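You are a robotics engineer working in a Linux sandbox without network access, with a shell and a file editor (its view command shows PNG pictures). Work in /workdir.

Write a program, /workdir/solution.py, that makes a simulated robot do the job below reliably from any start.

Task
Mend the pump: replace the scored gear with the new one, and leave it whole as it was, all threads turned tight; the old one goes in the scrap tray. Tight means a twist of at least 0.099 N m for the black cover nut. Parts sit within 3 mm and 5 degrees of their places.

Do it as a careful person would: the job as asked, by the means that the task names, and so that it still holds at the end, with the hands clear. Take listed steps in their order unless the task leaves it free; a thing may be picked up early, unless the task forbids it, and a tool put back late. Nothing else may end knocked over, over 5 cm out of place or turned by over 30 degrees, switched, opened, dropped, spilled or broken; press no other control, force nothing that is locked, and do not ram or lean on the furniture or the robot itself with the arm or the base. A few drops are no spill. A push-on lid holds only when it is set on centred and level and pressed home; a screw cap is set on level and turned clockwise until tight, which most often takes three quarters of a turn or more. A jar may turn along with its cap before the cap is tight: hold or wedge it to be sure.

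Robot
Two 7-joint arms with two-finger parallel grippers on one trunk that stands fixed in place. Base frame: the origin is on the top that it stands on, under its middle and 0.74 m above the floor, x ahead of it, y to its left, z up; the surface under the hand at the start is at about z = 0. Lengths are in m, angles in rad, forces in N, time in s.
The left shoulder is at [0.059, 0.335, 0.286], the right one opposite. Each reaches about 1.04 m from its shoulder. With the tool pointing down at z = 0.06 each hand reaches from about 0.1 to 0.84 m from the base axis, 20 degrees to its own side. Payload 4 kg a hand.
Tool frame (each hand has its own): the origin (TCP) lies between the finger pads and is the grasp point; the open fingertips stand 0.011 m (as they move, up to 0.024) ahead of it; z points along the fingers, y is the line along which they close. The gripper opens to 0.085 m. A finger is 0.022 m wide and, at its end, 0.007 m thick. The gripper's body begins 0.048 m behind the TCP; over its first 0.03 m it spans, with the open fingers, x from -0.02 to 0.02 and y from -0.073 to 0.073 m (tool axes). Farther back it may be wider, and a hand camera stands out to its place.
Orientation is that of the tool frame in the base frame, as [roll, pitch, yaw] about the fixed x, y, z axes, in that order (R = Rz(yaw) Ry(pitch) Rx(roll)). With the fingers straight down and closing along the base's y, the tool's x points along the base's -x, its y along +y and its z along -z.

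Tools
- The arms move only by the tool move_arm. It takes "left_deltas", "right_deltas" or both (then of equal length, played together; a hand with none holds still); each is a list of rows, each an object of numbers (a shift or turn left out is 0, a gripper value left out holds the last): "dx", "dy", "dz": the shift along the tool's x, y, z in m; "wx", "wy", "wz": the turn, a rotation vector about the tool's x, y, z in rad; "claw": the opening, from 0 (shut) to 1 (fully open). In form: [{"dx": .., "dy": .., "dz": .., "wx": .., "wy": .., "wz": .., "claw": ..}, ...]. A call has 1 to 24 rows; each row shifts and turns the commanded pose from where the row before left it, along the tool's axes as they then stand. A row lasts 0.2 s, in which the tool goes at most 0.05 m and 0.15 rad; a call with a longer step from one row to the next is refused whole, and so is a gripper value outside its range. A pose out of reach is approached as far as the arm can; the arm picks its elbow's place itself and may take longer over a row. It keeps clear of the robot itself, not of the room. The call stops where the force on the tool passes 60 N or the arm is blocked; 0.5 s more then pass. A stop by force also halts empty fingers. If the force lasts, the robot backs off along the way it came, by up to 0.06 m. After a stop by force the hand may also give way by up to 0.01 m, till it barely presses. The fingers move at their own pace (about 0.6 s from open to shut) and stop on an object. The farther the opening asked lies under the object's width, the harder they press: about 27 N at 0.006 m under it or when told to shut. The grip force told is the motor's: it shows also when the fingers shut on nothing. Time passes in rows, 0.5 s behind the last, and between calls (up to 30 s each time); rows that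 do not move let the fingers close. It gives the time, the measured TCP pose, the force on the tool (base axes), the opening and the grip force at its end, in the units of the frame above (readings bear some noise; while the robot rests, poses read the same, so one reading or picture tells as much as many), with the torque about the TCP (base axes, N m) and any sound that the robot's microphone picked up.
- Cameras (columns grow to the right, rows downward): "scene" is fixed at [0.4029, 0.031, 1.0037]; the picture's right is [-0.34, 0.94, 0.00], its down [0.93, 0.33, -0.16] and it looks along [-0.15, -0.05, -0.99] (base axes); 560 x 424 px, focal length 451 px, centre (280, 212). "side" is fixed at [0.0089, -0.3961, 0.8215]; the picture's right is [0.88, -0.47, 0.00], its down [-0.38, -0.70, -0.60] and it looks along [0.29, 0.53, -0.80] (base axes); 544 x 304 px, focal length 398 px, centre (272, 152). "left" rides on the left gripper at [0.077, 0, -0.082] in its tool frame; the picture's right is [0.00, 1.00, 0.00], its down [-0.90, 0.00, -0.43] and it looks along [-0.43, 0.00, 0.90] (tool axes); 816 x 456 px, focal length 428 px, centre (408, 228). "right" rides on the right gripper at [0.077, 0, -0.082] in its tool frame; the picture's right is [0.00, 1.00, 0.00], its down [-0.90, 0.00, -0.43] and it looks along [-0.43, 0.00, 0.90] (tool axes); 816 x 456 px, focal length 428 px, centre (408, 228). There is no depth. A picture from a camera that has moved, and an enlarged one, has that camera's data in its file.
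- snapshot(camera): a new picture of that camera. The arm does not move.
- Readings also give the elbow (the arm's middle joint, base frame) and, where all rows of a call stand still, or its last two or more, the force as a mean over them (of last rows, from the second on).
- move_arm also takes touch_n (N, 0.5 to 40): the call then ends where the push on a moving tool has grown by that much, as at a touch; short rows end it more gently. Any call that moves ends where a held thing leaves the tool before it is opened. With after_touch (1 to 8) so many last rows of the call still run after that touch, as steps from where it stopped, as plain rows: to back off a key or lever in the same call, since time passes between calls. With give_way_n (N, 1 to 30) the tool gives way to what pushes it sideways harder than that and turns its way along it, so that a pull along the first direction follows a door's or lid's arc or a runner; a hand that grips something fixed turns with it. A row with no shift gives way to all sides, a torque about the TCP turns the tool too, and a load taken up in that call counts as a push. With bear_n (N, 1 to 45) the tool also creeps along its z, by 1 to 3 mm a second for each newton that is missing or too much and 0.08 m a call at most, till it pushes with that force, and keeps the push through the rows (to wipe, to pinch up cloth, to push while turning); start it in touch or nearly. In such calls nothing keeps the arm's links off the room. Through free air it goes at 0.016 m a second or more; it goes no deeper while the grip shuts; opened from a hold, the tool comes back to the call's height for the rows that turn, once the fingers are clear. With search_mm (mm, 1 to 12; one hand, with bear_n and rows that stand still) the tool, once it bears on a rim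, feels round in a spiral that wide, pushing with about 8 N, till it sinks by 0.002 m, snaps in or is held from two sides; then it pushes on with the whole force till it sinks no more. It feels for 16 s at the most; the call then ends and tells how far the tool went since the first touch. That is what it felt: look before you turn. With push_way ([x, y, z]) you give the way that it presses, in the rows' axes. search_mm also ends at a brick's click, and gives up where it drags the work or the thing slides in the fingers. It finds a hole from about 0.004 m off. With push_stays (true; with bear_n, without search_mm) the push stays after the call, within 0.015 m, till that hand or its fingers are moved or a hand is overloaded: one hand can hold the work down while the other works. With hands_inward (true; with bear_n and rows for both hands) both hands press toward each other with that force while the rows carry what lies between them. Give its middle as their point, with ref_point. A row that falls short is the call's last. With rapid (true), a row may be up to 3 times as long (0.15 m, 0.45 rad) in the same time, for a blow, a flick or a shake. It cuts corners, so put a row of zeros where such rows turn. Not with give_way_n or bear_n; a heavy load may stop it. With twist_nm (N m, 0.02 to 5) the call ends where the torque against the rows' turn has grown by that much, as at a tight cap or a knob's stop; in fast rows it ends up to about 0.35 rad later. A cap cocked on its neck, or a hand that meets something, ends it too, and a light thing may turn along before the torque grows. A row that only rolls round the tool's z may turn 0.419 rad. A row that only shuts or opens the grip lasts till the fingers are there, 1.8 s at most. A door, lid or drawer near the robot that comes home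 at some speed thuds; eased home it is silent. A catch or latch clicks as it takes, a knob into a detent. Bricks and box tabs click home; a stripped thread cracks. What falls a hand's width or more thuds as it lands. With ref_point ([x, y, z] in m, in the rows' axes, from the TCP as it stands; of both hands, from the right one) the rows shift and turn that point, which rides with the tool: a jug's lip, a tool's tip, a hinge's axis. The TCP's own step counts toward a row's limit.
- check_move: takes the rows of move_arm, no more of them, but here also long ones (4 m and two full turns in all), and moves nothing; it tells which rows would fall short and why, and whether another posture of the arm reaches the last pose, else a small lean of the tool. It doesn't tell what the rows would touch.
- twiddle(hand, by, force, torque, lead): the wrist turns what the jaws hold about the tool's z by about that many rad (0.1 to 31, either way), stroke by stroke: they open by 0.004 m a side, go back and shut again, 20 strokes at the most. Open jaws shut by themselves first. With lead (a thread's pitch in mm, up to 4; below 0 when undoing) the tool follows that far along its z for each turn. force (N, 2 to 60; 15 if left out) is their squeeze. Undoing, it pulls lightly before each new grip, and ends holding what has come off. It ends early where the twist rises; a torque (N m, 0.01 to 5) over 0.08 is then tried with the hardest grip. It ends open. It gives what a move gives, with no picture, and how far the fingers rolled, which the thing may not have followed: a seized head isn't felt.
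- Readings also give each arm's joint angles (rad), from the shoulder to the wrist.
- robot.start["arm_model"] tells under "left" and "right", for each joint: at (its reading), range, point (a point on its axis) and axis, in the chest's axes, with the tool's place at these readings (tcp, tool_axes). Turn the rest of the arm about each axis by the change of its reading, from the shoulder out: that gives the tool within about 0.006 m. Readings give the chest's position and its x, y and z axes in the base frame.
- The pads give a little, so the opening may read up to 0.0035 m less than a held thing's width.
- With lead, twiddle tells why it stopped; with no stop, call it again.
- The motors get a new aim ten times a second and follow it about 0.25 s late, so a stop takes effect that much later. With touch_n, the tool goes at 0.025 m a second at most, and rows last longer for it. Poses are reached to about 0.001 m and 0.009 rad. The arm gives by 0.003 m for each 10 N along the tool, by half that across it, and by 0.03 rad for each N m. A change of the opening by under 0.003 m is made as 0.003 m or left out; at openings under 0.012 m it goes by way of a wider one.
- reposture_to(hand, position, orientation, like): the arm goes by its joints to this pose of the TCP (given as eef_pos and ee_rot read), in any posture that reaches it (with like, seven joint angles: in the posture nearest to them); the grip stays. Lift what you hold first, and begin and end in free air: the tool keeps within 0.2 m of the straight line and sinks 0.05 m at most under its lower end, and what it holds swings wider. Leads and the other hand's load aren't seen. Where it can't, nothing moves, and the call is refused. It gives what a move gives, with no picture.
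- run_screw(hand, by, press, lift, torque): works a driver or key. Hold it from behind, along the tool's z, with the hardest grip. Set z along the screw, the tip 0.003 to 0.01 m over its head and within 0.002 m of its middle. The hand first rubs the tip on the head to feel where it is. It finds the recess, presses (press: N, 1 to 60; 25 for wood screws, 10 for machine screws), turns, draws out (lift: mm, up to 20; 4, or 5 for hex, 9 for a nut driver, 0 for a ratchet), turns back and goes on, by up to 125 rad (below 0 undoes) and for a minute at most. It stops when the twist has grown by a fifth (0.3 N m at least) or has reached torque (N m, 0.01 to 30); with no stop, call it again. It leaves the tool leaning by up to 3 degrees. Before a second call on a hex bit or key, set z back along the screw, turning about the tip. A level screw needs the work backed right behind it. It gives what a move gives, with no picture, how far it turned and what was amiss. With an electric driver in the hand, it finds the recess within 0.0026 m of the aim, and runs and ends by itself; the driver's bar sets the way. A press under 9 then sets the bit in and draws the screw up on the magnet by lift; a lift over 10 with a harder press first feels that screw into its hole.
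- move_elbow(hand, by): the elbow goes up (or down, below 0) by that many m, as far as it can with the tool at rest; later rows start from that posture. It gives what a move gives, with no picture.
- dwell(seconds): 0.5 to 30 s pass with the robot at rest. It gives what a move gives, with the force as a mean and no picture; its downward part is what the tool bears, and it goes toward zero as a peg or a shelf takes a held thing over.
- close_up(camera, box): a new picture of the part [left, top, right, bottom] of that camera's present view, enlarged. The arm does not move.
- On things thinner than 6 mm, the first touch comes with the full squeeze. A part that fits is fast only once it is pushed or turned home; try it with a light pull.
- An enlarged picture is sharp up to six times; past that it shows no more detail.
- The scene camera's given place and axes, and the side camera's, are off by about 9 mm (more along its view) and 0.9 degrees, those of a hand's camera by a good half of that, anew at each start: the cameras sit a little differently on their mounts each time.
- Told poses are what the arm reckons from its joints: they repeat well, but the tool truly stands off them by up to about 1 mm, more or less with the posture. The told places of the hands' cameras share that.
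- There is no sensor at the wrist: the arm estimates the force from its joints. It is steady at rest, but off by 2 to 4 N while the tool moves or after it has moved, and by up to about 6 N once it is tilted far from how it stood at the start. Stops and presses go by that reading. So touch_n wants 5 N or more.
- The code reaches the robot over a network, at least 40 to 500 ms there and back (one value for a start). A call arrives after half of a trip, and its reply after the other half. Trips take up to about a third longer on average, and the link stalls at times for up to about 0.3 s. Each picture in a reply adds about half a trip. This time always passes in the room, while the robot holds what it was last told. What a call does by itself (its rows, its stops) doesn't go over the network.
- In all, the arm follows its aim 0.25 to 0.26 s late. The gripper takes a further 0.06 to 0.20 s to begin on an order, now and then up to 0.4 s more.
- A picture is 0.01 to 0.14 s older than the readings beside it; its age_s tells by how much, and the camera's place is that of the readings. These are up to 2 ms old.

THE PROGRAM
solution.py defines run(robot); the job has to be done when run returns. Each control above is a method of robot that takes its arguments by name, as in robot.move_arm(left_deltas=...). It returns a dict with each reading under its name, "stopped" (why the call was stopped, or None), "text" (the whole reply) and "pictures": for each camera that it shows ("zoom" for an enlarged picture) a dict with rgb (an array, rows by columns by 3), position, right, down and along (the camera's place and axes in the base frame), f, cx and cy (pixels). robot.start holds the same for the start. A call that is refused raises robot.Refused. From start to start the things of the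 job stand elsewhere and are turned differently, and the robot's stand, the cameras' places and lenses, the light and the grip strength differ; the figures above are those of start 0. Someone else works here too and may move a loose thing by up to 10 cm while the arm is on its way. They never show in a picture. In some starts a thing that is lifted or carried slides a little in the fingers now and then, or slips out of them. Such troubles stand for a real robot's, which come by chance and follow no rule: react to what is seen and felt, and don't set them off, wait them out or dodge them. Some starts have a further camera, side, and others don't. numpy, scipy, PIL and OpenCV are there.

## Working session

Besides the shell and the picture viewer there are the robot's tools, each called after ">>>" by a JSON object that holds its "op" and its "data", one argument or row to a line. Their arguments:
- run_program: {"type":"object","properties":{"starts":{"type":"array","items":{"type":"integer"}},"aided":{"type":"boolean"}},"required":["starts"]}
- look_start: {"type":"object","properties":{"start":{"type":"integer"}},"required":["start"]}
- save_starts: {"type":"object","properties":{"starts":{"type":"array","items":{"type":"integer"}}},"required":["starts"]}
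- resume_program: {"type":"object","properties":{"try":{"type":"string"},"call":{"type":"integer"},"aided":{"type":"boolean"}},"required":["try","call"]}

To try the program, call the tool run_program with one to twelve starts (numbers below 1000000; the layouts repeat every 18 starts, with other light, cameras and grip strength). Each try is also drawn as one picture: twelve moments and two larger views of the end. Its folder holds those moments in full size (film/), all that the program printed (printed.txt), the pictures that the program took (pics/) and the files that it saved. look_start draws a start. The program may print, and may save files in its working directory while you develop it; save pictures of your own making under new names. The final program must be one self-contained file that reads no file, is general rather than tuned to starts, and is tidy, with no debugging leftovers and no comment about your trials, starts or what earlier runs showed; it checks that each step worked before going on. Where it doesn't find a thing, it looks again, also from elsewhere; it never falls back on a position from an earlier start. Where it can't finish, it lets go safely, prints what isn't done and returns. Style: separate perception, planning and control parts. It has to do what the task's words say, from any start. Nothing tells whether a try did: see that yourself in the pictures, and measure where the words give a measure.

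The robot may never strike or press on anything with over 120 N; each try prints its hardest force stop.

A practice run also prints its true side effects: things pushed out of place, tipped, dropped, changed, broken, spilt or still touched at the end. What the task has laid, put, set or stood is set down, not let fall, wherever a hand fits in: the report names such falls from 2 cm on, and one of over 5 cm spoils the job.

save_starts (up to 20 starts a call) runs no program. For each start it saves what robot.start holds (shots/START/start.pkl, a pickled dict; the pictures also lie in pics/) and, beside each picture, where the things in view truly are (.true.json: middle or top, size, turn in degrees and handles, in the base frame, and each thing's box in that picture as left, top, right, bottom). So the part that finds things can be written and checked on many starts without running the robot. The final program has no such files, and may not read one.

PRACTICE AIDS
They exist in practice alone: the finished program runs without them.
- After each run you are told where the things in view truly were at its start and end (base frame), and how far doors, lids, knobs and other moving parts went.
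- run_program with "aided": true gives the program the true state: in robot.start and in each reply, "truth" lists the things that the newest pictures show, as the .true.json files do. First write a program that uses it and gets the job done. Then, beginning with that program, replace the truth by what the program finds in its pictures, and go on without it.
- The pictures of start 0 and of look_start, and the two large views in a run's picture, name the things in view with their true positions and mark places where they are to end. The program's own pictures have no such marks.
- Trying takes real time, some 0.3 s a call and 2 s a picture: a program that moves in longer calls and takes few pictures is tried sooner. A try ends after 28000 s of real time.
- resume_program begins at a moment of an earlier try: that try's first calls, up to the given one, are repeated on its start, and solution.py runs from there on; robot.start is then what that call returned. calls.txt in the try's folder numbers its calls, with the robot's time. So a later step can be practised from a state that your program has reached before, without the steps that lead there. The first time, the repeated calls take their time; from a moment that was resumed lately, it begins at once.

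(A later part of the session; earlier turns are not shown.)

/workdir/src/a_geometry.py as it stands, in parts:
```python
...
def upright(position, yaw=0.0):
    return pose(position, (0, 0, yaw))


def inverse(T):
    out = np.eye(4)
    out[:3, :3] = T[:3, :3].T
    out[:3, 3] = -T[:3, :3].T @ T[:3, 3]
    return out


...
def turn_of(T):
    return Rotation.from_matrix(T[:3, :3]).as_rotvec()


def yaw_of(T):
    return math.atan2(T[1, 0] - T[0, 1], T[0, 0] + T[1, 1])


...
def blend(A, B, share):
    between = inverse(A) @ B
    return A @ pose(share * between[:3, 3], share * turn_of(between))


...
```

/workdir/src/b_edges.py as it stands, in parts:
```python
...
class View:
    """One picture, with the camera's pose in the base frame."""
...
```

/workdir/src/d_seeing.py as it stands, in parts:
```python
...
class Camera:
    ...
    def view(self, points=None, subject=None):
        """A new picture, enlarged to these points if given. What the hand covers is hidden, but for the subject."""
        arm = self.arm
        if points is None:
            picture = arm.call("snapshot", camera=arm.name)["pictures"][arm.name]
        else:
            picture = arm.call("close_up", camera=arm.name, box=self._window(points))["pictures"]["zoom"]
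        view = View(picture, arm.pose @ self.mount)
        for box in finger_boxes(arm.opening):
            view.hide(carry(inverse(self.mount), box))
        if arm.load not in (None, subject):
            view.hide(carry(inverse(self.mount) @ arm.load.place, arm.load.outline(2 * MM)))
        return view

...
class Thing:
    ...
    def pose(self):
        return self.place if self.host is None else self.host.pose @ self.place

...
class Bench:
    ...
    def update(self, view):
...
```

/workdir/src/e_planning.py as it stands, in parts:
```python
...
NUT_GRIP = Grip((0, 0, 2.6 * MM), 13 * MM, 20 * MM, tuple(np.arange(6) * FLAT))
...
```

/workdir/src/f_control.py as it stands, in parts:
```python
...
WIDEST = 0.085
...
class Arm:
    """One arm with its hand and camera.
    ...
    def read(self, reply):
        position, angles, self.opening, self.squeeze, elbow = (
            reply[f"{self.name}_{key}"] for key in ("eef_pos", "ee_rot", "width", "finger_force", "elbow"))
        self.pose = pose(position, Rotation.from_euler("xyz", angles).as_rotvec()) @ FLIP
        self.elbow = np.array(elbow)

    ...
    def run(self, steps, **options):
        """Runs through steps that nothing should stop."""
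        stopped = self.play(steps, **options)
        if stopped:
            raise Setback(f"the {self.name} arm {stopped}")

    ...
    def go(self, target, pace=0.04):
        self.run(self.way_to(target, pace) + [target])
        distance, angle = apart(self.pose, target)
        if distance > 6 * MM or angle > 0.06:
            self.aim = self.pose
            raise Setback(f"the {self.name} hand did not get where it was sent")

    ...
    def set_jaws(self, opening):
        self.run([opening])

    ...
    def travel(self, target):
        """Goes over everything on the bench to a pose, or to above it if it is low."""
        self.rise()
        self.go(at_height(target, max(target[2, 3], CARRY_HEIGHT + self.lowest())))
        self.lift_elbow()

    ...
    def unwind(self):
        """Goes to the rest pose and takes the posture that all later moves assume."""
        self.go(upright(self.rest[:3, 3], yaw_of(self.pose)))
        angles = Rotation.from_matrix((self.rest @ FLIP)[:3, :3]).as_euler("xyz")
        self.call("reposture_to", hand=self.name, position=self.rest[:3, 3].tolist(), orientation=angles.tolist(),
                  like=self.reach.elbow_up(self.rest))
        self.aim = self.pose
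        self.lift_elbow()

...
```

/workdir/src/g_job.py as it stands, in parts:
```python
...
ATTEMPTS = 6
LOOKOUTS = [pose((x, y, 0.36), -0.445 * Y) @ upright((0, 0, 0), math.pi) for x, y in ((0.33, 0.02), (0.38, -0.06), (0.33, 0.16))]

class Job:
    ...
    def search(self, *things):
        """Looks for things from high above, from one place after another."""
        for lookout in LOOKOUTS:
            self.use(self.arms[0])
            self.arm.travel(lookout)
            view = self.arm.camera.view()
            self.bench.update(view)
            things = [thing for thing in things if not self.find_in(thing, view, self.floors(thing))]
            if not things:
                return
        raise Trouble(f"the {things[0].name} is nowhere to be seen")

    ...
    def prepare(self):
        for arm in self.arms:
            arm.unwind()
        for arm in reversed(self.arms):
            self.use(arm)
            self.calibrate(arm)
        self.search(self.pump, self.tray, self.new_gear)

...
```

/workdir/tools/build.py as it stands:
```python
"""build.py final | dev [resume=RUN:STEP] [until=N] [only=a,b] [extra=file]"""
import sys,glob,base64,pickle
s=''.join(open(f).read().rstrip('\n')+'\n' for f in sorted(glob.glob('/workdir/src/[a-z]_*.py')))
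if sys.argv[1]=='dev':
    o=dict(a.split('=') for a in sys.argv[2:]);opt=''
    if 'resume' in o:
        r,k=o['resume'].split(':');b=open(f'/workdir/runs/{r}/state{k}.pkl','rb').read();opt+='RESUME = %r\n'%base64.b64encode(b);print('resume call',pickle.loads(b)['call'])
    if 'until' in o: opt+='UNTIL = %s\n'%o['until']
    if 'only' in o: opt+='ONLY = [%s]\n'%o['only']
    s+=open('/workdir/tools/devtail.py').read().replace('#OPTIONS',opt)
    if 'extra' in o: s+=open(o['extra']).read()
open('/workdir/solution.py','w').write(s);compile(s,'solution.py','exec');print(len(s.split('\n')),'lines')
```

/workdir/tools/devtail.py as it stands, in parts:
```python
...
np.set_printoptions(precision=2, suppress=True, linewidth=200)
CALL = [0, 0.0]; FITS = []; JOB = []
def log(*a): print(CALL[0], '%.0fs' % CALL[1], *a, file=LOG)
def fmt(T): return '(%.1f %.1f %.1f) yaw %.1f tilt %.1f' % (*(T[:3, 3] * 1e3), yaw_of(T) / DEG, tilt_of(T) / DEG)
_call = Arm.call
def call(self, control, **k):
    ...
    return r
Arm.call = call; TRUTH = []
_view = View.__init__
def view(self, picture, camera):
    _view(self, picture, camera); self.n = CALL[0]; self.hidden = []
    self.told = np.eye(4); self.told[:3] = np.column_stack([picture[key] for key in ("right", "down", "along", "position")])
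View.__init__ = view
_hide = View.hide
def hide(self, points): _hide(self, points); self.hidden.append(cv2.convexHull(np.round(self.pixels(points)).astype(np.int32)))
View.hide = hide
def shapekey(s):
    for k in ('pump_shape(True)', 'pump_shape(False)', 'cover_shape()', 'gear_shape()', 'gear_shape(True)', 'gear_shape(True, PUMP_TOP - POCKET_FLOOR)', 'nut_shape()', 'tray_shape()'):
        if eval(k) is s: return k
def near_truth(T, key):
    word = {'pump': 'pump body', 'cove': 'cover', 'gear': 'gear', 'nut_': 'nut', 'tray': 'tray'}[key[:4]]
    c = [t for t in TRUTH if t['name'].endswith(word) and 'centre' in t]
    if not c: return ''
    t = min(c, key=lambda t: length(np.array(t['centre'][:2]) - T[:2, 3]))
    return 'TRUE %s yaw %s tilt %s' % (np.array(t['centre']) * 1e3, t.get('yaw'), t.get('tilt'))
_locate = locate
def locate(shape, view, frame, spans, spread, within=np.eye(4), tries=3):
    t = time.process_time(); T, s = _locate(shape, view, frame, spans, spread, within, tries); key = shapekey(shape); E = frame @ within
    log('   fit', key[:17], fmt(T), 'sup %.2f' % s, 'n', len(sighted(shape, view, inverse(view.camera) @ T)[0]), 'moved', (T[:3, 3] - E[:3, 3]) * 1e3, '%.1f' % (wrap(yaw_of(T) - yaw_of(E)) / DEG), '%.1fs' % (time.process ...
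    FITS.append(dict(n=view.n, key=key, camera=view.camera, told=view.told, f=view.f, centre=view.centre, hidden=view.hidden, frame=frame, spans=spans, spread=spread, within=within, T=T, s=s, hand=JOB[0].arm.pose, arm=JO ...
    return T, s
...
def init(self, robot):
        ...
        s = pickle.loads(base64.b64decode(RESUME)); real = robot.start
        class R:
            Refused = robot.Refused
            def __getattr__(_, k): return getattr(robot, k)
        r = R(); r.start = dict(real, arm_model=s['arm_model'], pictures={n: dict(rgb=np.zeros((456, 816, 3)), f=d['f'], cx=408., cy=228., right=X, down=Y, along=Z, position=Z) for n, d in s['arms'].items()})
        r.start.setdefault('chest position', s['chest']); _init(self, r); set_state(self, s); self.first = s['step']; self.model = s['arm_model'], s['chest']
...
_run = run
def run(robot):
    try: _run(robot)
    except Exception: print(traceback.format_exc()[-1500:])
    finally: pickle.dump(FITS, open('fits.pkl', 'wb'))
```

>>> {"op": "run_program", "data": {
  "starts": [1,4,7],
  "aided": true
}}

```text
start 1: the program ran to its end; ended at 45 s after 10 calls; force stops 0; side effects: none; picture: runs/014_start1/film.png
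truly, at the start (base frame, m): drive gear middle [0.294, 0.031, 0.075], turned -72.0 degrees; new gear middle [0.195, 0.256, 0.037], turned 80.0 degrees; gear cover middle [0.294, 0.056, 0.082], turned -90.0 degrees; black cover nut middle [0.294, 0.103, 0.082], turned -90.0 degrees; black cover nut middle [0.256, 0.009, 0.082], turned -90.0 degrees; black cover nut middle [0.332, 0.009, 0.082], turned -90.0 degrees; scrap tray top [0.343, -0.149, 0.004], turned -87.0 degrees; gear pump leaflet middle [0.599, 0.108, 0.133], turned -90.0 degrees; gear pump body middle [0.294, 0.052, 0.051], turned -90.0 degrees; gear board middle [0.296, 0.245, 0.007], turned -90.0 degrees; oil pump board middle [0.294, 0.052, 0.011], turned -90.0 degrees; scrap tray middle [0.343, -0.149, 0.015], turned -87.0 degrees
truly, at the end (base frame, m): drive gear middle [0.294, 0.031, 0.075], turned -72.0 degrees; new gear middle [0.195, 0.256, 0.037], turned 80.0 degrees; gear cover middle [0.294, 0.056, 0.082], turned -90.0 degrees; black cover nut middle [0.294, 0.103, 0.082], turned -90.0 degrees; black cover nut middle [0.256, 0.009, 0.082], turned -90.0 degrees; black cover nut middle [0.332, 0.009, 0.082], turned -90.0 degrees; scrap tray top [0.343, -0.149, 0.004], turned -87.0 degrees; gear pump body middle [0.294, 0.052, 0.051], turned -90.0 degrees; scrap tray middle [0.343, -0.149, 0.015], turned -87.0 degrees; oil pump board middle [0.294, 0.052, 0.011], turned -90.0 degrees; gear pump leaflet middle [0.599, 0.108, 0.133], turned -90.0 degrees; folded work t-shirt middle [0.516, 0.505, 0.029], turned -89.0 degrees; blue work t-shirt middle [0.265, -0.423, 0.039], its own corners (two of the hem, then the upper outer ends) [[0.145, -0.367, 0.002], [0.22, -0.399, 0.002],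 [0.245, -0.489, 0.001], [0.197, -0.295, 0.001]], the middle of its top edge [0.384, -0.445, 0.002], 14% lying open; gear board middle [0.296, 0.245, 0.007], turned -90.0 degrees
Traceback (most recent call last):
  File "solution.py", line 1503, in run
    try: _run(robot)
         ~~~~^^^^^^^
  File "solution.py", line 1400, in run
    steps[0][1]()
    ~~~~~~~~~~~^^
  File "solution.py", line 1496, in g
    f()
    ~^^
  File "solution.py", line 1331, in prepare
    self.calibrate(arm)
    ~~~~~~~~~~~~~~^^^^^
  File "solution.py", line 1338, in calibrate
    arm.camera.find_pads()
    ~~~~~~~~~~~~~~~~~~~~^^
  File "solution.py", line 599, in find_pads
    view, hand = self.view(), inverse(self.told_mount)
                 ~~~~~~~~~^^
  File "solution.py", line 579, in view
    picture = arm.call("snapshot", camera=arm.name)["pictures"][arm.name]
              ~~~~~~~~^^^^^^^^^^^^^^^^^^^^^^^^^^^^^
  File "solution.py", line 1417, in call
    try: r = _call(self, control, **k)
             ~~~~~^^^^^^^^^^^^^^^^^^^^
  File "solution.py", line 891, in call
    self.read(reply)
    ~~~~~~~~~^^^^^^^
  File "solution.py", line 884, in read
    position, angles, self.opening, self.squeeze, elbow = (
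    ^^^^^^^^^^^^^^^^^^^^^^^^^^^^^^^^^^^^^^^^^^^^^^^^^^^
  File "solution.py", line 885, in <genexpr>
    reply[f"{self.name}_{key}"] for key in ("eef_pos", "ee_rot", "width", "finger_force", "elbow"))
    ~~~~~^^^^^^^^^^^^^^^^^^^^^^
KeyError: 'right_eef_pos'

start 4: the program ran to its end; ended at 34 s after 9 calls; force stops 0; side effects: none; picture: runs/014_start4/film.png
truly, at the start (base frame, m): drive gear middle [0.294, -0.039, 0.075], turned -72.0 degrees; new gear middle [0.2, 0.168, 0.037], turned 67.0 degrees; gear cover middle [0.294, -0.015, 0.082], turned -90.0 degrees; black cover nut middle [0.294, 0.033, 0.082], turned -90.0 degrees; black cover nut middle [0.256, -0.061, 0.082], turned -90.0 degrees; black cover nut middle [0.332, -0.061, 0.082], turned -90.0 degrees; scrap tray top [0.296, -0.247, 0.004], turned -116.0 degrees; scrap tray middle [0.296, -0.247, 0.015], turned -116.0 degrees; blue work t-shirt middle [0.264, -0.494, 0.039], its own corners (two of the hem, then the upper outer ends) [[0.145, -0.437, 0.002], [0.22, -0.47, 0.002], [0.245, -0.56, 0.001], [0.197, -0.366, 0.001]], the middle of its top edge [0.384, -0.516, 0.002], 14% lying open; gear pump body middle [0.294, -0.018, 0.051], turned -90.0 degrees; gear pump leaflet middle [0.599, 0.037, 0.133], turned -90.0 degrees; gear board middle [0.296, 0.175, 0.007], turned -90.0 degrees; oil pump board middle [0.294, -0.018, 0.011], turned -90.0 degrees; crane pump handle middle [0.822, -0.211, 0.374], turned to -0.0 degrees (shut 0.0, open 40.0)
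truly, at the end (base frame, m): drive gear middle [0.294, -0.039, 0.075], turned -72.0 degrees; new gear middle [0.2, 0.168, 0.037], turned 67.0 degrees; gear cover middle [0.294, -0.015, 0.082], turned -90.0 degrees; black cover nut middle [0.294, 0.033, 0.082], turned -90.0 degrees; black cover nut middle [0.256, -0.061, 0.082], turned -90.0 degrees; black cover nut middle [0.332, -0.061, 0.082], turned -90.0 degrees; scrap tray top [0.296, -0.247, 0.004], turned -116.0 degrees; gear pump body middle [0.294, -0.018, 0.051], turned -90.0 degrees; oil pump board middle [0.294, -0.018, 0.011], turned -90.0 degrees; scrap tray middle [0.296, -0.247, 0.015], turned -116.0 degrees; gear pump leaflet middle [0.599, 0.037, 0.133], turned -90.0 degrees; gear board middle [0.296, 0.175, 0.007], turned -90.0 degrees; folded work t-shirt middle [0.516, 0.434, 0.029], turned -89.0 degrees; folded work t-shirt middle [0.508, 0.432, 0.009], turned -91.0 degrees
truly, parts that move: crane pump handle turns from 0 (shut) to 40 (open) degrees: -0 at the start, -0 to -0 on the way, -0 at the end
Traceback (most recent call last):
  File "solution.py", line 1503, in run
    try: _run(robot)
         ~~~~^^^^^^^
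  File "solution.py", line 1400, in run
    steps[0][1]()
    ~~~~~~~~~~~^^
  File "solution.py", line 1496, in g
    f()
    ~^^
  File "solution.py", line 1331, in prepare
    self.calibrate(arm)
    ~~~~~~~~~~~~~~^^^^^
  File "solution.py", line 1338, in calibrate
    arm.camera.find_pads()
    ~~~~~~~~~~~~~~~~~~~~^^
  File "solution.py", line 599, in find_pads
    view, hand = self.view(), inverse(self.told_mount)
                 ~~~~~~~~~^^
  File "solution.py", line 579, in view
    picture = arm.call("snapshot", camera=arm.name)["pictures"][arm.name]
              ~~~~~~~~^^^^^^^^^^^^^^^^^^^^^^^^^^^^^
  File "solution.py", line 1417, in call
    try: r = _call(self, control, **k)
             ~~~~~^^^^^^^^^^^^^^^^^^^^
  File "solution.py", line 891, in call
    self.read(reply)
    ~~~~~~~~~^^^^^^^
  File "solution.py", line 884, in read
    position, angles, self.opening, self.squeeze, elbow = (
    ^^^^^^^^^^^^^^^^^^^^^^^^^^^^^^^^^^^^^^^^^^^^^^^^^^^
  File "solution.py", line 885, in <genexpr>
    reply[f"{self.name}_{key}"] for key in ("eef_pos", "ee_rot", "width", "finger_force", "elbow"))
    ~~~~~^^^^^^^^^^^^^^^^^^^^^^
KeyError: 'right_eef_pos'

start 7: the program ran to its end; ended at 35 s after 9 calls; force stops 0; side effects: none; picture: runs/014_start7/film.png
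truly, at the start (base frame, m): drive gear middle [0.223, -0.11, 0.075], turned -72.0 degrees; new gear middle [0.147, 0.12, 0.037], turned 152.0 degrees; gear cover middle [0.223, -0.085, 0.082], turned -90.0 degrees; black cover nut middle [0.223, -0.038, 0.082], turned -90.0 degrees; black cover nut middle [0.185, -0.132, 0.082], turned -90.0 degrees; black cover nut middle [0.261, -0.132, 0.082], turned -90.0 degrees; scrap tray top [0.245, -0.275, 0.004], turned -87.0 degrees; gear pump leaflet middle [0.528, -0.034, 0.133], turned -90.0 degrees; crane pump handle middle [0.751, -0.281, 0.374], turned to -0.0 degrees (shut 0.0, open 40.0); crane release valve middle [0.826, -0.206, 0.18], turned to 0.0 degrees (shut 0.0, open 90.0); blue work t-shirt middle [0.194, -0.564, 0.039], its own corners (two of the hem, then the upper outer ends) [[0.075, -0.508, 0.002], [0.15, -0.541, 0.002], [0.175, -0.63, 0.001], [0.126, -0.436, 0.001]], the middle of its top edge [0.313, -0.586, 0.002], 14% lying open; gear pump body middle [0.223, -0.089, 0.051], turned -90.0 degrees; oil pump board middle [0.223, -0.089, 0.011], turned -90.0 degrees; scrap tray middle [0.245, -0.275, 0.015], turned -87.0 degrees
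truly, at the end (base frame, m): drive gear middle [0.223, -0.11, 0.075], turned -72.0 degrees; new gear middle [0.147, 0.12, 0.037], turned 152.0 degrees; gear cover middle [0.223, -0.085, 0.082], turned -90.0 degrees; black cover nut middle [0.223, -0.038, 0.082], turned -90.0 degrees; black cover nut middle [0.185, -0.132, 0.082], turned -90.0 degrees; black cover nut middle [0.261, -0.132, 0.082], turned -90.0 degrees; scrap tray top [0.245, -0.275, 0.004], turned -87.0 degrees; gear pump leaflet middle [0.528, -0.034, 0.133], turned -90.0 degrees; gear pump body middle [0.223, -0.089, 0.051], turned -90.0 degrees; oil pump board middle [0.223, -0.089, 0.011], turned -90.0 degrees; gear board middle [0.226, 0.104, 0.007], turned -90.0 degrees; scrap tray middle [0.245, -0.275, 0.015], turned -87.0 degrees; folded work t-shirt middle [0.445, 0.363, 0.029], turned -89.0 degrees; folded work t-shirt middle [0.438, 0.361, 0.009], turned -91.0 degrees
truly, parts that move: crane pump handle turns from 0 (shut) to 40 (open) degrees: -0 at the start, -0 to -0 on the way, -0 at the end; crane release valve turns from 0 (shut) to 90 (open) degrees: 0 at the start, 0 to 0 on the way, 0 at the end
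Traceback (most recent call last):
  File "solution.py", line 1503, in run
    try: _run(robot)
         ~~~~^^^^^^^
  File "solution.py", line 1400, in run
    steps[0][1]()
    ~~~~~~~~~~~^^
  File "solution.py", line 1496, in g
    f()
    ~^^
  File "solution.py", line 1331, in prepare
    self.calibrate(arm)
    ~~~~~~~~~~~~~~^^^^^
  File "solution.py", line 1338, in calibrate
    arm.camera.find_pads()
    ~~~~~~~~~~~~~~~~~~~~^^
  File "solution.py", line 599, in find_pads
    view, hand = self.view(), inverse(self.told_mount)
                 ~~~~~~~~~^^
  File "solution.py", line 579, in view
    picture = arm.call("snapshot", camera=arm.name)["pictures"][arm.name]
              ~~~~~~~~^^^^^^^^^^^^^^^^^^^^^^^^^^^^^
  File "solution.py", line 1417, in call
    try: r = _call(self, control, **k)
             ~~~~~^^^^^^^^^^^^^^^^^^^^
  File "solution.py", line 891, in call
    self.read(reply)
    ~~~~~~~~~^^^^^^^
  File "solution.py", line 884, in read
    position, angles, self.opening, self.squeeze, elbow = (
    ^^^^^^^^^^^^^^^^^^^^^^^^^^^^^^^^^^^^^^^^^^^^^^^^^^^
  File "solution.py", line 885, in <genexpr>
    reply[f"{self.name}_{key}"] for key in ("eef_pos", "ee_rot", "width", "finger_force", "elbow"))
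    ~~~~~^^^^^^^^^^^^^^^^^^^^^^
KeyError: 'right_eef_pos'
```

```bash
cd /workdir; for s in 1 4 7; do cut -c1-200 runs/014_start$s/log.txt; done; wc -l src/*
```

```text
0 0s STEP 0 looking over the bench
1 6s   l move_ar 24  (427.3 282.6 379.0) yaw 12.2 tilt 0.3 err [ 0.25 -0.13 -0.24] [-2 -5  2] w 85.1 ff 0 F [0 0 0] q3,7 [-0.09 -0.35]  
2 11s   l move_ar 22  (420.5 400.0 440.1) yaw 180.0 tilt 0.1 err [0.5 0.  0.1] [ 2 -1 -2] w 85.1 ff 0 F [-1  1 -1] q3,7 [ 0.28 -2.91]  
3 20s   l repostu 0  (420.4 400.0 439.7) yaw 10.3 tilt 0.2 err [ 0.4  0.  -0.3] [   -3     5 -2963] w 85.1 ff 0 F [2 0 0] q3,7 [0.04 0.02]  
4 26s   r move_ar 24  (393.0 -262.3 418.9) yaw -12.4 tilt 0.2 err [ 0.16 -0.76  1.25] [ 2  3 -7] w 85.1 ff 0 F [0 0 0] q3,7 [ 0.02 -0.41]  
5 31s   r move_ar 22  (420.1 -399.9 441.4) yaw 179.8 tilt 0.1 err [0.1 0.1 1.4] [-1 -2 -4] w 85.1 ff 0 F [1 0 0] q3,7 [ 0.35 -2.9 ]  
6 40s   r repostu 0  (419.9 -399.8 440.0) yaw -10.3 tilt 0.2 err [-0.1  0.2  0. ] [   6   -1 2961] w 85.1 ff 0 F [ 0 -2  0] q3,7 [0.02 0.02]  
7 41s   l move_ar 2  (419.9 400.0 440.5) yaw 9.8 tilt 0.3 err [-0.1  0.   0.5] [-1 -5 -7] w 85.1 ff 0 F [0 1 0] q3,7 [0.04 0.03]  
8 44s   r move_ar 10  (340.1 -80.3 299.2) yaw 42.6 tilt 0.2 err [ 0.1 -0.3 -0.8] [ 2 -2  2] w 85.1 ff 0 F [0 0 0] q3,7 [-0.44 -0.08]  
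9 45s   r move_ar 1  (340.4 -80.7 299.5) yaw 42.5 tilt 0.2 err [ 0.4 -0.7 -0.5] [ 2 -2  0] w 85.1 ff 0 F [0 0 0] q3,7 [-0.44 -0.08]  
0 0s STEP 0 looking over the bench
1 6s   l move_ar 24  (395.3 251.8 415.5) yaw 12.2 tilt 0.0 err [ 0.17 -0.45  0.33] [0 0 3] w 85.1 ff 0 F [-1 -1  2] q3,7 [ 0.28 -0.41]  
2 10s   l move_ar 22  (421.0 399.5 441.2) yaw -179.9 tilt 0.0 err [ 1.  -0.5  1.2] [-1  0  1] w 85.1 ff 0 F [ 0 -1  0] q3,7 [ 0.71 -2.84]  
3 19s   l repostu 0  (420.1 399.8 439.5) yaw 10.6 tilt 0.1 err [ 0.1 -0.2 -0.5] [   -3     1 -2957] w 85.1 ff 0 F [0 1 0] q3,7 [0.04 0.02]  
4 21s   r move_ar 5  (419.5 -399.9 440.2) yaw -180.0 tilt 0.1 err [-0.5  0.1  0.2] [ 2 -2  0] w 85.1 ff 0 F [-1  0  0] q3,7 [1.32 2.68]  
5 29s   r repostu 0  (419.9 -400.4 440.0) yaw -11.3 tilt 0.2 err [-0.1 -0.4  0. ] [  -6   -2 2944] w 85.1 ff 0 F [0 0 0] q3,7 [0.01 0.  ]  
6 30s   l move_ar 2  (420.2 399.9 440.4) yaw 10.2 tilt 0.1 err [ 0.2 -0.1  0.4] [ 0  2 -4] w 85.1 ff 0 F [1 1 0] q3,7 [0.04 0.02]  
7 33s   r move_ar 10  (340.8 -79.6 299.7) yaw 41.7 tilt 0.1 err [ 0.8  0.4 -0.3] [ 0  3 -5] w 85.1 ff 0 F [-2 -1  1] q3,7 [-0.44 -0.09]  
8 34s   r move_ar 1  (340.8 -79.5 299.6) yaw 41.7 tilt 0.1 err [ 0.8  0.5 -0.4] [ 0  3 -5] w 85.1 ff 0 F [-2 -1  1] q3,7 [-0.44 -0.1 ]  
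0 0s STEP 0 looking over the bench
1 6s   l move_ar 24  (474.2 175.9 370.4) yaw 12.0 tilt 0.4 err [-0.73 -0.19  1.05] [-6 -4 -1] w 85.3 ff 0 F [ 1  0 -4] q3,7 [ 0.86 -0.3 ]  
2 11s   l move_ar 22  (420.1 399.9 441.2) yaw 180.0 tilt 0.1 err [ 0.1 -0.1  1.2] [ 1 -2 -2] w 85.3 ff 0 F [ 0 -2 -2] q3,7 [ 1.7 -2.4]  
3 19s   l repostu 0  (420.1 399.7 439.7) yaw 10.5 tilt 0.2 err [ 0.1 -0.3 -0.3] [    0    -5 -2960] w 85.3 ff 0 F [ 0  2 -2] q3,7 [0.01 0.02]  
4 20s   r move_ar 5  (419.5 -527.9 439.8) yaw -179.8 tilt 0.1 err [-0.5  0.  -0.2] [-2 -2  0] w 85.3 ff 0 F [ 1  0 -1] q3,7 [ 0.58 -2.49]  
5 28s   r repostu 0  (419.9 -527.8 439.7) yaw -28.1 tilt 0.2 err [-0.1  0.1 -0.3] [   1    5 2647] w 85.3 ff 0 F [-1 -4  1] q3,7 [0.02 0.02]  
6 30s   l move_ar 2  (420.3 400.6 439.9) yaw 10.5 tilt 0.3 err [ 0.3  0.6 -0.1] [5 1 0] w 85.3 ff 0 F [-1  0 -2] q3,7 [0.01 0.01]  
7 33s   r move_ar 13  (340.2 -78.9 301.8) yaw 42.3 tilt 0.2 err [0.2 1.1 1.8] [ 3  2 -1] w 85.3 ff 0 F [ 1 -1  2] q3,7 [-0.57 -0.12]  
8 34s   r move_ar 1  (340.2 -79.3 302.0) yaw 42.2 tilt 0.2 err [0.2 0.7 2. ] [ 4  1 -2] w 85.3 ff 0 F [ 1 -1  1] q3,7 [-0.57 -0.12]  
   94 src/a_geometry.py
  331 src/b_edges.py
  130 src/c_models.py
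  159 src/d_seeing.py
  143 src/e_planning.py
  136 src/f_control.py
  412 src/g_job.py
 1405 total
```

```bash
cd /workdir; python - <<'EOF'
s=open('src/d_seeing.py').read()
s=s.replace('''arm.call("snapshot", camera=arm.name)''','''arm.robot.snapshot(camera=arm.name)''').replace('''arm.call("close_up", camera=arm.name,''','''arm.robot.close_up(camera=arm.name,''')
open('src/d_seeing.py','w').write(s)
s=open('src/f_control.py').read()
s=s.replace('''        self.go(upright(self.rest[:3, 3], yaw_of(self.pose)))
''','''        raised = upright((0.4, self.pose[1, 3], 0.42), yaw_of(self.pose))
        self.run([blend(self.aim, raised, share) for share in np.linspace(0.125, 1, 8)])
''')
open('src/f_control.py','w').write(s)
s=open('src/g_job.py').read()
s=s.replace('''        for arm in self.arms:
            arm.unwind()
        for arm in reversed''','''        for self.arm in self.arms:
            self.arm.unwind()
        for arm in reversed''')
open('src/g_job.py','w').write(s)
s=open('tools/devtail.py').read()
a=s.index('_call = Arm.call');b=s.index('_view = View.__init__')
s=s[:a]+'''TRUTH = []
class Proxy:
    def __init__(self, robot): self.real = robot; self.start = robot.start; self.Refused = robot.Refused
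    def __getattr__(self, control):
        def f(**k):
            try: r = getattr(self.real, control)(**k)
            except self.Refused as e:
                log('REFUSED', control, e); raise
            CALL[0] += 1; CALL[1] = r.get('time', CALL[1])
            if 'truth' in r: TRUTH[:] = r['truth']
            return r
        return f
_call = Arm.call
def call(self, control, **k):
    r = _call(self, control, **k); n = self.name
    rows = k.get(n + '_deltas', ())
    snd = [l for l in r['text'].split('\\n') if l.startswith(('sound', 'fingers rolled', 'note', 'short'))]
    log(' ', n[0], control[:4], len(rows), ' '.join('%s %.3g' % (a[:3], b) for a, b in k.items() if a in ('touch_n', 'torque')), fmt(self.pose), 'err', np.round((self.pose[:3, 3] - self.aim[:3, 3]) * 1e3, 1), np.round(turn_of(self.pose @ inverse(self.aim)) * 1e3).astype(int),
        'w %.1f ff %.0f' % (self.opening * 1e3, self.squeeze), 'F', np.round(r[n + '_wrist_force']).astype(int), 'q', np.round(np.array(r[n + '_joint angles'])[[2, 6]], 1), ('STOP ' + r['stopped'][:95]) if r['stopped'] else '', snd or '')
    return r
Arm.call = call
'''+s[b:]
s=s.replace('''        class R:
            Refused = robot.Refused
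            def __getattr__(_, k): return getattr(robot, k)
        r = R(); r.start''','''        r = robot; r.start''').replace('try: _run(robot)','try: _run(Proxy(robot))').replace("print(traceback.format_exc()[-1500:])","print(traceback.format_exc()[-500:]); log(traceback.format_exc())")
open('tools/devtail.py','w').write(s)
EOF
python tools/build.py dev until=2
```

```text
1511 lines
```

>>> {"op": "run_program", "data": {
  "starts": [1],
  "aided": true
}}

```text
start 1: the program ran to its end; ended at 81 s after 75 calls; force stops 0; side effects: none; picture: runs/015_start1/film.png
truly, at the start (base frame, m): drive gear middle [0.294, 0.031, 0.075], turned -72.0 degrees; new gear middle [0.195, 0.256, 0.037], turned 80.0 degrees; gear cover middle [0.294, 0.056, 0.082], turned -90.0 degrees; black cover nut middle [0.294, 0.103, 0.082], turned -90.0 degrees; black cover nut middle [0.256, 0.009, 0.082], turned -90.0 degrees; black cover nut middle [0.332, 0.009, 0.082], turned -90.0 degrees; scrap tray top [0.343, -0.149, 0.004], turned -87.0 degrees; gear pump leaflet middle [0.599, 0.108, 0.133], turned -90.0 degrees; gear pump body middle [0.294, 0.052, 0.051], turned -90.0 degrees; gear board middle [0.296, 0.245, 0.007], turned -90.0 degrees; oil pump board middle [0.294, 0.052, 0.011], turned -90.0 degrees; scrap tray middle [0.343, -0.149, 0.015], turned -87.0 degrees
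truly, at the end (base frame, m): drive gear middle [0.294, 0.031, 0.075], turned -72.0 degrees; new gear middle [0.195, 0.256, 0.037], turned 80.0 degrees; gear cover middle [0.294, 0.056, 0.082], turned -90.0 degrees; black cover nut middle [0.294, 0.103, 0.082], turned -90.0 degrees; black cover nut middle [0.256, 0.009, 0.082], turned -90.0 degrees; black cover nut middle [0.332, 0.009, 0.082], turned -90.0 degrees; scrap tray top [0.343, -0.149, 0.004], turned -87.0 degrees; blue work t-shirt middle [0.265, -0.423, 0.039], its own corners (two of the hem, then the upper outer ends) [[0.145, -0.367, 0.002], [0.22, -0.399, 0.002], [0.245, -0.489, 0.001], [0.197, -0.295, 0.001]], the middle of its top edge [0.384, -0.445, 0.002], 14% lying open; folded work t-shirt middle [0.516, 0.505, 0.029], turned -89.0 degrees; folded work t-shirt middle [0.508, 0.503, 0.009], turned -91.0 degrees
Stopped: the pump is nowhere to be seen. Not done: looking over the bench, taking off nut 1.
```

```bash
cd /workdir; cut -c1-210 runs/015_start1/log.txt | head -44; ls runs/015_start1/pics | head -30 | tr '\n' ' '
```

```text
0 0s STEP 0 looking over the bench
1 2s   l move 8  (399.5 148.8 419.8) yaw -180.0 tilt 0.1 err [-0.5  0.1 -0.2] [ 0 -2 -1] w 85.1 ff 0 F [1 2 1] q [-0.7  2.5]  
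2 10s   l repo 0  (420.3 400.0 440.0) yaw 10.3 tilt 0.1 err [ 20.3 251.3  20. ] [    0    -2 -2963] w 85.1 ff 0 F [1 0 2] q [-0.  0.]  
3 13s   r move 8  (399.8 -103.7 419.4) yaw -180.0 tilt 0.0 err [-0.2 -0.4 -0.6] [-1  0  0] w 85.1 ff 0 F [ 0  1 -1] q [-0.4  2.5]  
4 21s   r repo 0  (420.1 -400.0 439.9) yaw -10.3 tilt 0.1 err [  20.1 -296.7   19.9] [   3   -3 2961] w 85.1 ff 0 F [1 1 0] q [0.1 0. ]  
5 23s   r move 10  (339.7 -80.5 299.2) yaw 42.5 tilt 0.4 err [-0.3 -0.5 -0.8] [-6 -4  0] w 85.1 ff 0 F [ 0 -1 -1] q [-0.4 -0.1]  
6 24s   r move 1  (340.1 -80.6 299.0) yaw 42.5 tilt 0.4 err [ 0.1 -0.6 -1. ] [-6 -4  0] w 85.1 ff 0 F [ 1  0 -1] q [-0.4 -0.1]  
10 27s   r move 1  (340.1 -80.6 299.0) yaw 42.5 tilt 0.4 err [ 0.1 -0.6 -1. ] [-6 -4  0] w 19.8 ff 0 F [ 1  0 -1] q [-0.4 -0.1]  
11 27s MOUNT True [-3.28  2.29  2.87] [  0.2   -5.69 -13.05]
12 30s   r move 10  (420.3 -400.6 439.0) yaw -10.1 tilt 0.2 err [ 0.3 -0.6 -1. ] [4 1 3] w 19.8 ff 0 F [0 0 0] q [0. 0.]  
13 33s   l move 10  (338.7 79.9 299.7) yaw -42.4 tilt 0.2 err [-1.3 -0.1 -0.3] [ 3 -2 -1] w 85.1 ff 0 F [1 1 1] q [-0.5 -0.1]  
14 34s   l move 1  (338.9 80.3 299.9) yaw -42.4 tilt 0.2 err [-1.1  0.3 -0.1] [ 1 -4 -1] w 85.1 ff 0 F [1 1 1] q [-0.5 -0.1]  
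18 36s   l move 1  (338.9 80.3 299.8) yaw -42.4 tilt 0.2 err [-1.1  0.3 -0.2] [ 1 -4 -1] w 19.5 ff 0 F [1 1 1] q [-0.5 -0.1]  
19 36s MOUNT True [-2.33 -1.35 -6.85] [ 7.92  1.07 -4.88]
20 42s   l move 22  (329.7 20.3 359.0) yaw 179.8 tilt 25.3 err [-0.3  0.3 -1. ] [ 5  4 -3] w 19.5 ff 0 F [0 2 0] q [-0.9  1.7]  
22 42s    fit pump_shape(True) (544.4 -26.3 0.2) yaw -114.6 tilt 0.0 sup 0.18 n 673 moved [7.49 2.47 0.23] 3.8 0.1s TRUE [294.  52.  51.] yaw -90.0 tilt 0
23 42s    fit pump_shape(True) (493.3 147.0 -0.2) yaw 164.2 tilt 0.1 sup 0.25 n 659 moved [ 1.46  5.15 -0.2 ] 0.1 0.1s TRUE [294.  52.  51.] yaw -90.0 tilt 0
24 42s    fit pump_shape(True) (561.8 126.5 -0.0) yaw 114.8 tilt 0.0 sup 0.23 n 690 moved [-5.03 -0.34 -0.05] -2.9 0.1s TRUE [294.  52.  51.] yaw -90.0 tilt 0
25 42s    fit pump_shape(True) (525.2 242.4 -0.2) yaw 124.9 tilt 0.0 sup 0.20 n 662 moved [-2.31  1.2  -0.23] 4.1 0.1s TRUE [294.  52.  51.] yaw -90.0 tilt 0
26 42s    fit tray_shape() (563.4 -7.6 -0.8) yaw 90.0 tilt 0.3 sup 0.54 n 134 moved [-5.34 -1.37 -0.76] -2.5 0.0s TRUE [ 343. -149.   15.] yaw -87.0 tilt 0
27 42s    fit tray_shape() (563.5 154.6 -0.1) yaw 90.1 tilt 0.0 sup 0.42 n 134 moved [-5.27 -0.37 -0.14] -2.5 0.0s TRUE [ 343. -149.   15.] yaw -87.0 tilt 0
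28 42s    fit tray_shape() (557.0 288.3 -0.2) yaw 110.3 tilt 0.0 sup 0.40 n 134 moved [ 3.25  5.83 -0.2 ] 4.5 0.0s TRUE [ 343. -149.   15.] yaw -87.0 tilt 0
29 42s    fit tray_shape() (453.3 233.1 0.2) yaw -0.0 tilt 0.0 sup 0.31 n 134 moved [-2.96 -4.36  0.22] -0.0 0.0s TRUE [ 343. -149.   15.] yaw -87.0 tilt 0
30 42s    fit gear_shape() (637.9 -23.5 14.0) yaw 16.9 tilt 0.0 sup 0.14 n 805 moved [-0.34  2.11 -0.  ] 1.3 0.1s TRUE [294.  31.  75.] yaw -72.0 tilt 0
31 42s    fit gear_shape() (545.0 218.3 14.0) yaw 19.2 tilt 0.0 sup 0.15 n 766 moved [2.08 1.72 0.  ] 3.6 0.1s TRUE [294.  31.  75.] yaw -72.0 tilt 0
32 42s    fit gear_shape() (638.1 -7.5 14.0) yaw 5.1 tilt 0.0 sup 0.11 n 767 moved [-0.94 -1.31 -0.  ] -10.6 0.1s TRUE [294.  31.  75.] yaw -72.0 tilt 0
33 42s    fit gear_shape() (632.7 126.1 14.0) yaw -3.2 tilt 0.0 sup 0.16 n 773 moved [ 0.4 -1.  -0. ] -8.4 0.1s TRUE [294.  31.  75.] yaw -72.0 tilt 0
34 42s    fit gear_shape() (557.6 225.9 -0.0) yaw 19.5 tilt 0.0 sup 0.15 n 766 moved [ 2.11  1.76 -0.  ] 3.9 0.1s TRUE [294.  31.  75.] yaw -72.0 tilt 0
35 42s    fit gear_shape() (640.6 188.4 -0.0) yaw 25.5 tilt 0.0 sup 0.18 n 781 moved [-0.99 -0.33 -0.  ] -0.5 0.1s TRUE [294.  31.  75.] yaw -72.0 tilt 0
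36 42s    fit gear_shape() (401.3 -162.2 0.0) yaw 5.3 tilt 0.0 sup 0.09 n 774 moved [-0.67 -2.47  0.  ] 0.1 0.1s TRUE [294.  31.  75.] yaw -72.0 tilt 0
37 42s    fit gear_shape() (620.9 208.8 -0.0) yaw 18.6 tilt 0.0 sup 0.13 n 764 moved [ 1.23 -0.17 -0.  ] 3.0 0.1s TRUE [294.  31.  75.] yaw -72.0 tilt 0
38 53s   l move 4  (380.2 -59.9 359.7) yaw 179.9 tilt 25.5 err [ 0.2  0.1 -0.3] [ 1  0 -1] w 19.5 ff 0 F [0 2 0] q [-0.9  1.7]  
40 53s    fit pump_shape(True) (525.3 -28.7 -0.6) yaw -0.3 tilt 0.0 sup 0.18 n 700 moved [ 1.59 -1.82 -0.58] -0.3 0.1s TRUE [294.  52.  51.] yaw -90.0 tilt 0
41 53s    fit pump_shape(True) (588.2 9.0 -0.2) yaw -158.6 tilt 0.0 sup 0.24 n 677 moved [-4.9  -1.62 -0.17] 0.0 0.1s TRUE [294.  52.  51.] yaw -90.0 tilt 0
42 53s    fit pump_shape(True) (542.6 102.7 -0.1) yaw 114.5 tilt 0.0 sup 0.24 n 688 moved [ 3.85  3.94 -0.09] 3.0 0.1s TRUE [294.  52.  51.] yaw -90.0 tilt 0
43 53s    fit pump_shape(True) (533.7 221.1 0.2) yaw 120.8 tilt 0.0 sup 0.21 n 650 moved [ 4.27 -3.24  0.15] 3.1 0.1s TRUE [294.  52.  51.] yaw -90.0 tilt 0
44 53s    fit tray_shape() (571.4 -8.6 -0.2) yaw -2.8 tilt 0.0 sup 0.47 n 134 moved [ 6.43  5.17 -0.18] -2.8 0.0s TRUE [ 343. -149.   15.] yaw -87.0 tilt 0
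45 53s    fit tray_shape() (564.6 169.0 0.0) yaw 88.6 tilt 0.0 sup 0.23 n 134 moved [ 7.07 -0.99  0.02] -4.0 0.0s TRUE [ 343. -149.   15.] yaw -87.0 tilt 0
46 53s    fit tray_shape() (554.5 276.2 0.0) yaw 100.9 tilt 0.0 sup 0.21 n 128 moved [8.22 1.17 0.01] -4.8 0.0s TRUE [ 343. -149.   15.] yaw -87.0 tilt 0
47 53s    fit tray_shape() (653.5 173.0 0.1) yaw 85.6 tilt 0.0 sup 0.19 n 134 moved [-5.26 -0.7   0.12] -2.5 0.0s TRUE [ 343. -149.   15.] yaw -87.0 tilt 0
48 53s    fit gear_shape() (657.0 66.4 14.0) yaw 25.2 tilt 0.0 sup 0.12 n 769 moved [ 1.06  2.52 -0.  ] 4.4 0.1s TRUE [294.  31.  75.] yaw -72.0 tilt 0
49 53s    fit gear_shape() (631.3 55.9 14.0) yaw 9.3 tilt 0.0 sup 0.16 n 770 moved [1.5  2.23 0.  ] 9.3 0.1s TRUE [294.  31.  75.] yaw -72.0 tilt 0
50 53s    fit gear_shape() (538.7 222.2 14.0) yaw 35.2 tilt 0.0 sup 0.12 n 764 moved [-0.78  2.29  0.  ] 9.1 0.1s TRUE [294.  31.  75.] yaw -72.0 tilt 0
51 53s    fit gear_shape() (627.2 9.4 14.0) yaw 13.2 tilt 0.0 sup 0.11 n 797 moved [ 0.77 -2.96  0.  ] -7.6 0.1s TRUE [294.  31.  75.] yaw -72.0 tilt 0
000_left.json 000_left.png 000_right.json 000_right.png 000_scene.json 000_scene.png 000_side.json 000_side.png 009_right.json 009_right.png 010_zoom.json 010_zoom.png 011_zoom.json 011_zoom.png 014_zoom.json 014_zoom.png 019_left.json 019_left.png 020_zoom.json 020_zoom.png 021_zoom.json 021_zoom.png 023_zoom.json 023_zoom.png 026_left.json 026_left.png 027_zoom.json 027_zoom.png 028_zoom.json 028_zoom.png 
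```

```bash
cd /workdir; python - <<'EOF'
s=open('src/g_job.py').read()
s=s.replace('-0.445 * Y','0.445 * Y')
s=s.replace('''            self.arm.travel(lookout)
            view = self.arm.camera.view()
''','''            self.arm.travel(lookout)
            if not self.arm.load:
                self.arm.set_jaws(NUT_GRIP.opening)
                self.bench.update(self.arm.camera.view())
                self.arm.set_jaws(WIDEST)
            view = self.arm.camera.view()
''')
open('src/g_job.py','w').write(s)
s=open('tools/devtail.py').read()
s=s.replace("CALL = [0, 0.0]","CALL = [0, 0.0, 0]").replace("            if 'truth' in r:","            if control in ('snapshot', 'close_up'): CALL[2] += 1\n            if 'truth' in r:").replace("self.n = CALL[0]","self.n = CALL[2]")
s=s.replace("return 'TRUE %s yaw %s tilt %s' % (np.array(t['centre']) * 1e3, t.get('yaw'), t.get('tilt'))","return 'TRUE %s %s %s' % (np.array(t['centre']) * 1e3, t.get('yaw'), t.get('tilt'))")
s=s.replace("log('   fit', key[:17],","log('   fit#%d' % view.n, key.replace('_shape', '')[:11],").replace("'moved', (T[:3, 3] - E[:3, 3]) * 1e3,","'mv', np.round((T[:3, 3] - E[:3, 3]) * 1e3, 1),").replace(" '%.1fs' % (time.process_time() - t),","")
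s=s.replace("'(%.1f %.1f %.1f) yaw %.1f tilt %.1f'","'(%.1f %.1f %.1f) y%.1f t%.1f'")
open('tools/devtail.py','w').write(s)
EOF
python tools/build.py dev until=2
```

```text
1516 lines
```

>>> {"op": "run_program", "data": {
  "starts": [1],
  "aided": true
}}

```text
start 1: the program ran to its end; ended at 188 s after 91 calls; force stops 0; side effects: none; picture: runs/016_start1/film.png
truly, at the start (base frame, m): drive gear middle [0.294, 0.031, 0.075], turned -72.0 degrees; new gear middle [0.195, 0.256, 0.037], turned 80.0 degrees; gear cover middle [0.294, 0.056, 0.082], turned -90.0 degrees; black cover nut middle [0.294, 0.103, 0.082], turned -90.0 degrees; black cover nut middle [0.256, 0.009, 0.082], turned -90.0 degrees; black cover nut middle [0.332, 0.009, 0.082], turned -90.0 degrees; scrap tray top [0.343, -0.149, 0.004], turned -87.0 degrees; gear pump leaflet middle [0.599, 0.108, 0.133], turned -90.0 degrees; gear pump body middle [0.294, 0.052, 0.051], turned -90.0 degrees; gear board middle [0.296, 0.245, 0.007], turned -90.0 degrees; oil pump board middle [0.294, 0.052, 0.011], turned -90.0 degrees; scrap tray middle [0.343, -0.149, 0.015], turned -87.0 degrees
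truly, at the end (base frame, m): drive gear middle [0.294, 0.031, 0.075], turned -72.0 degrees; new gear middle [0.195, 0.256, 0.037], turned 80.0 degrees; gear cover middle [0.294, 0.056, 0.082], turned -90.0 degrees; black cover nut middle [0.424, 0.054, 0.006], turned 30.0 degrees; black cover nut middle [0.256, 0.009, 0.082], turned -90.0 degrees; black cover nut middle [0.332, 0.009, 0.082], turned -90.0 degrees; scrap tray top [0.343, -0.149, 0.004], turned -87.0 degrees; blue work t-shirt middle [0.265, -0.423, 0.039], its own corners (two of the hem, then the upper outer ends) [[0.145, -0.367, 0.002], [0.22, -0.399, 0.002], [0.245, -0.489, 0.001], [0.197, -0.295, 0.001]], the middle of its top edge [0.384, -0.445, 0.002], 14% lying open; folded work t-shirt middle [0.516, 0.505, 0.029], turned -89.0 degrees; folded work t-shirt middle [0.508, 0.503, 0.009], turned -91.0 degrees
The pump is mended.
```

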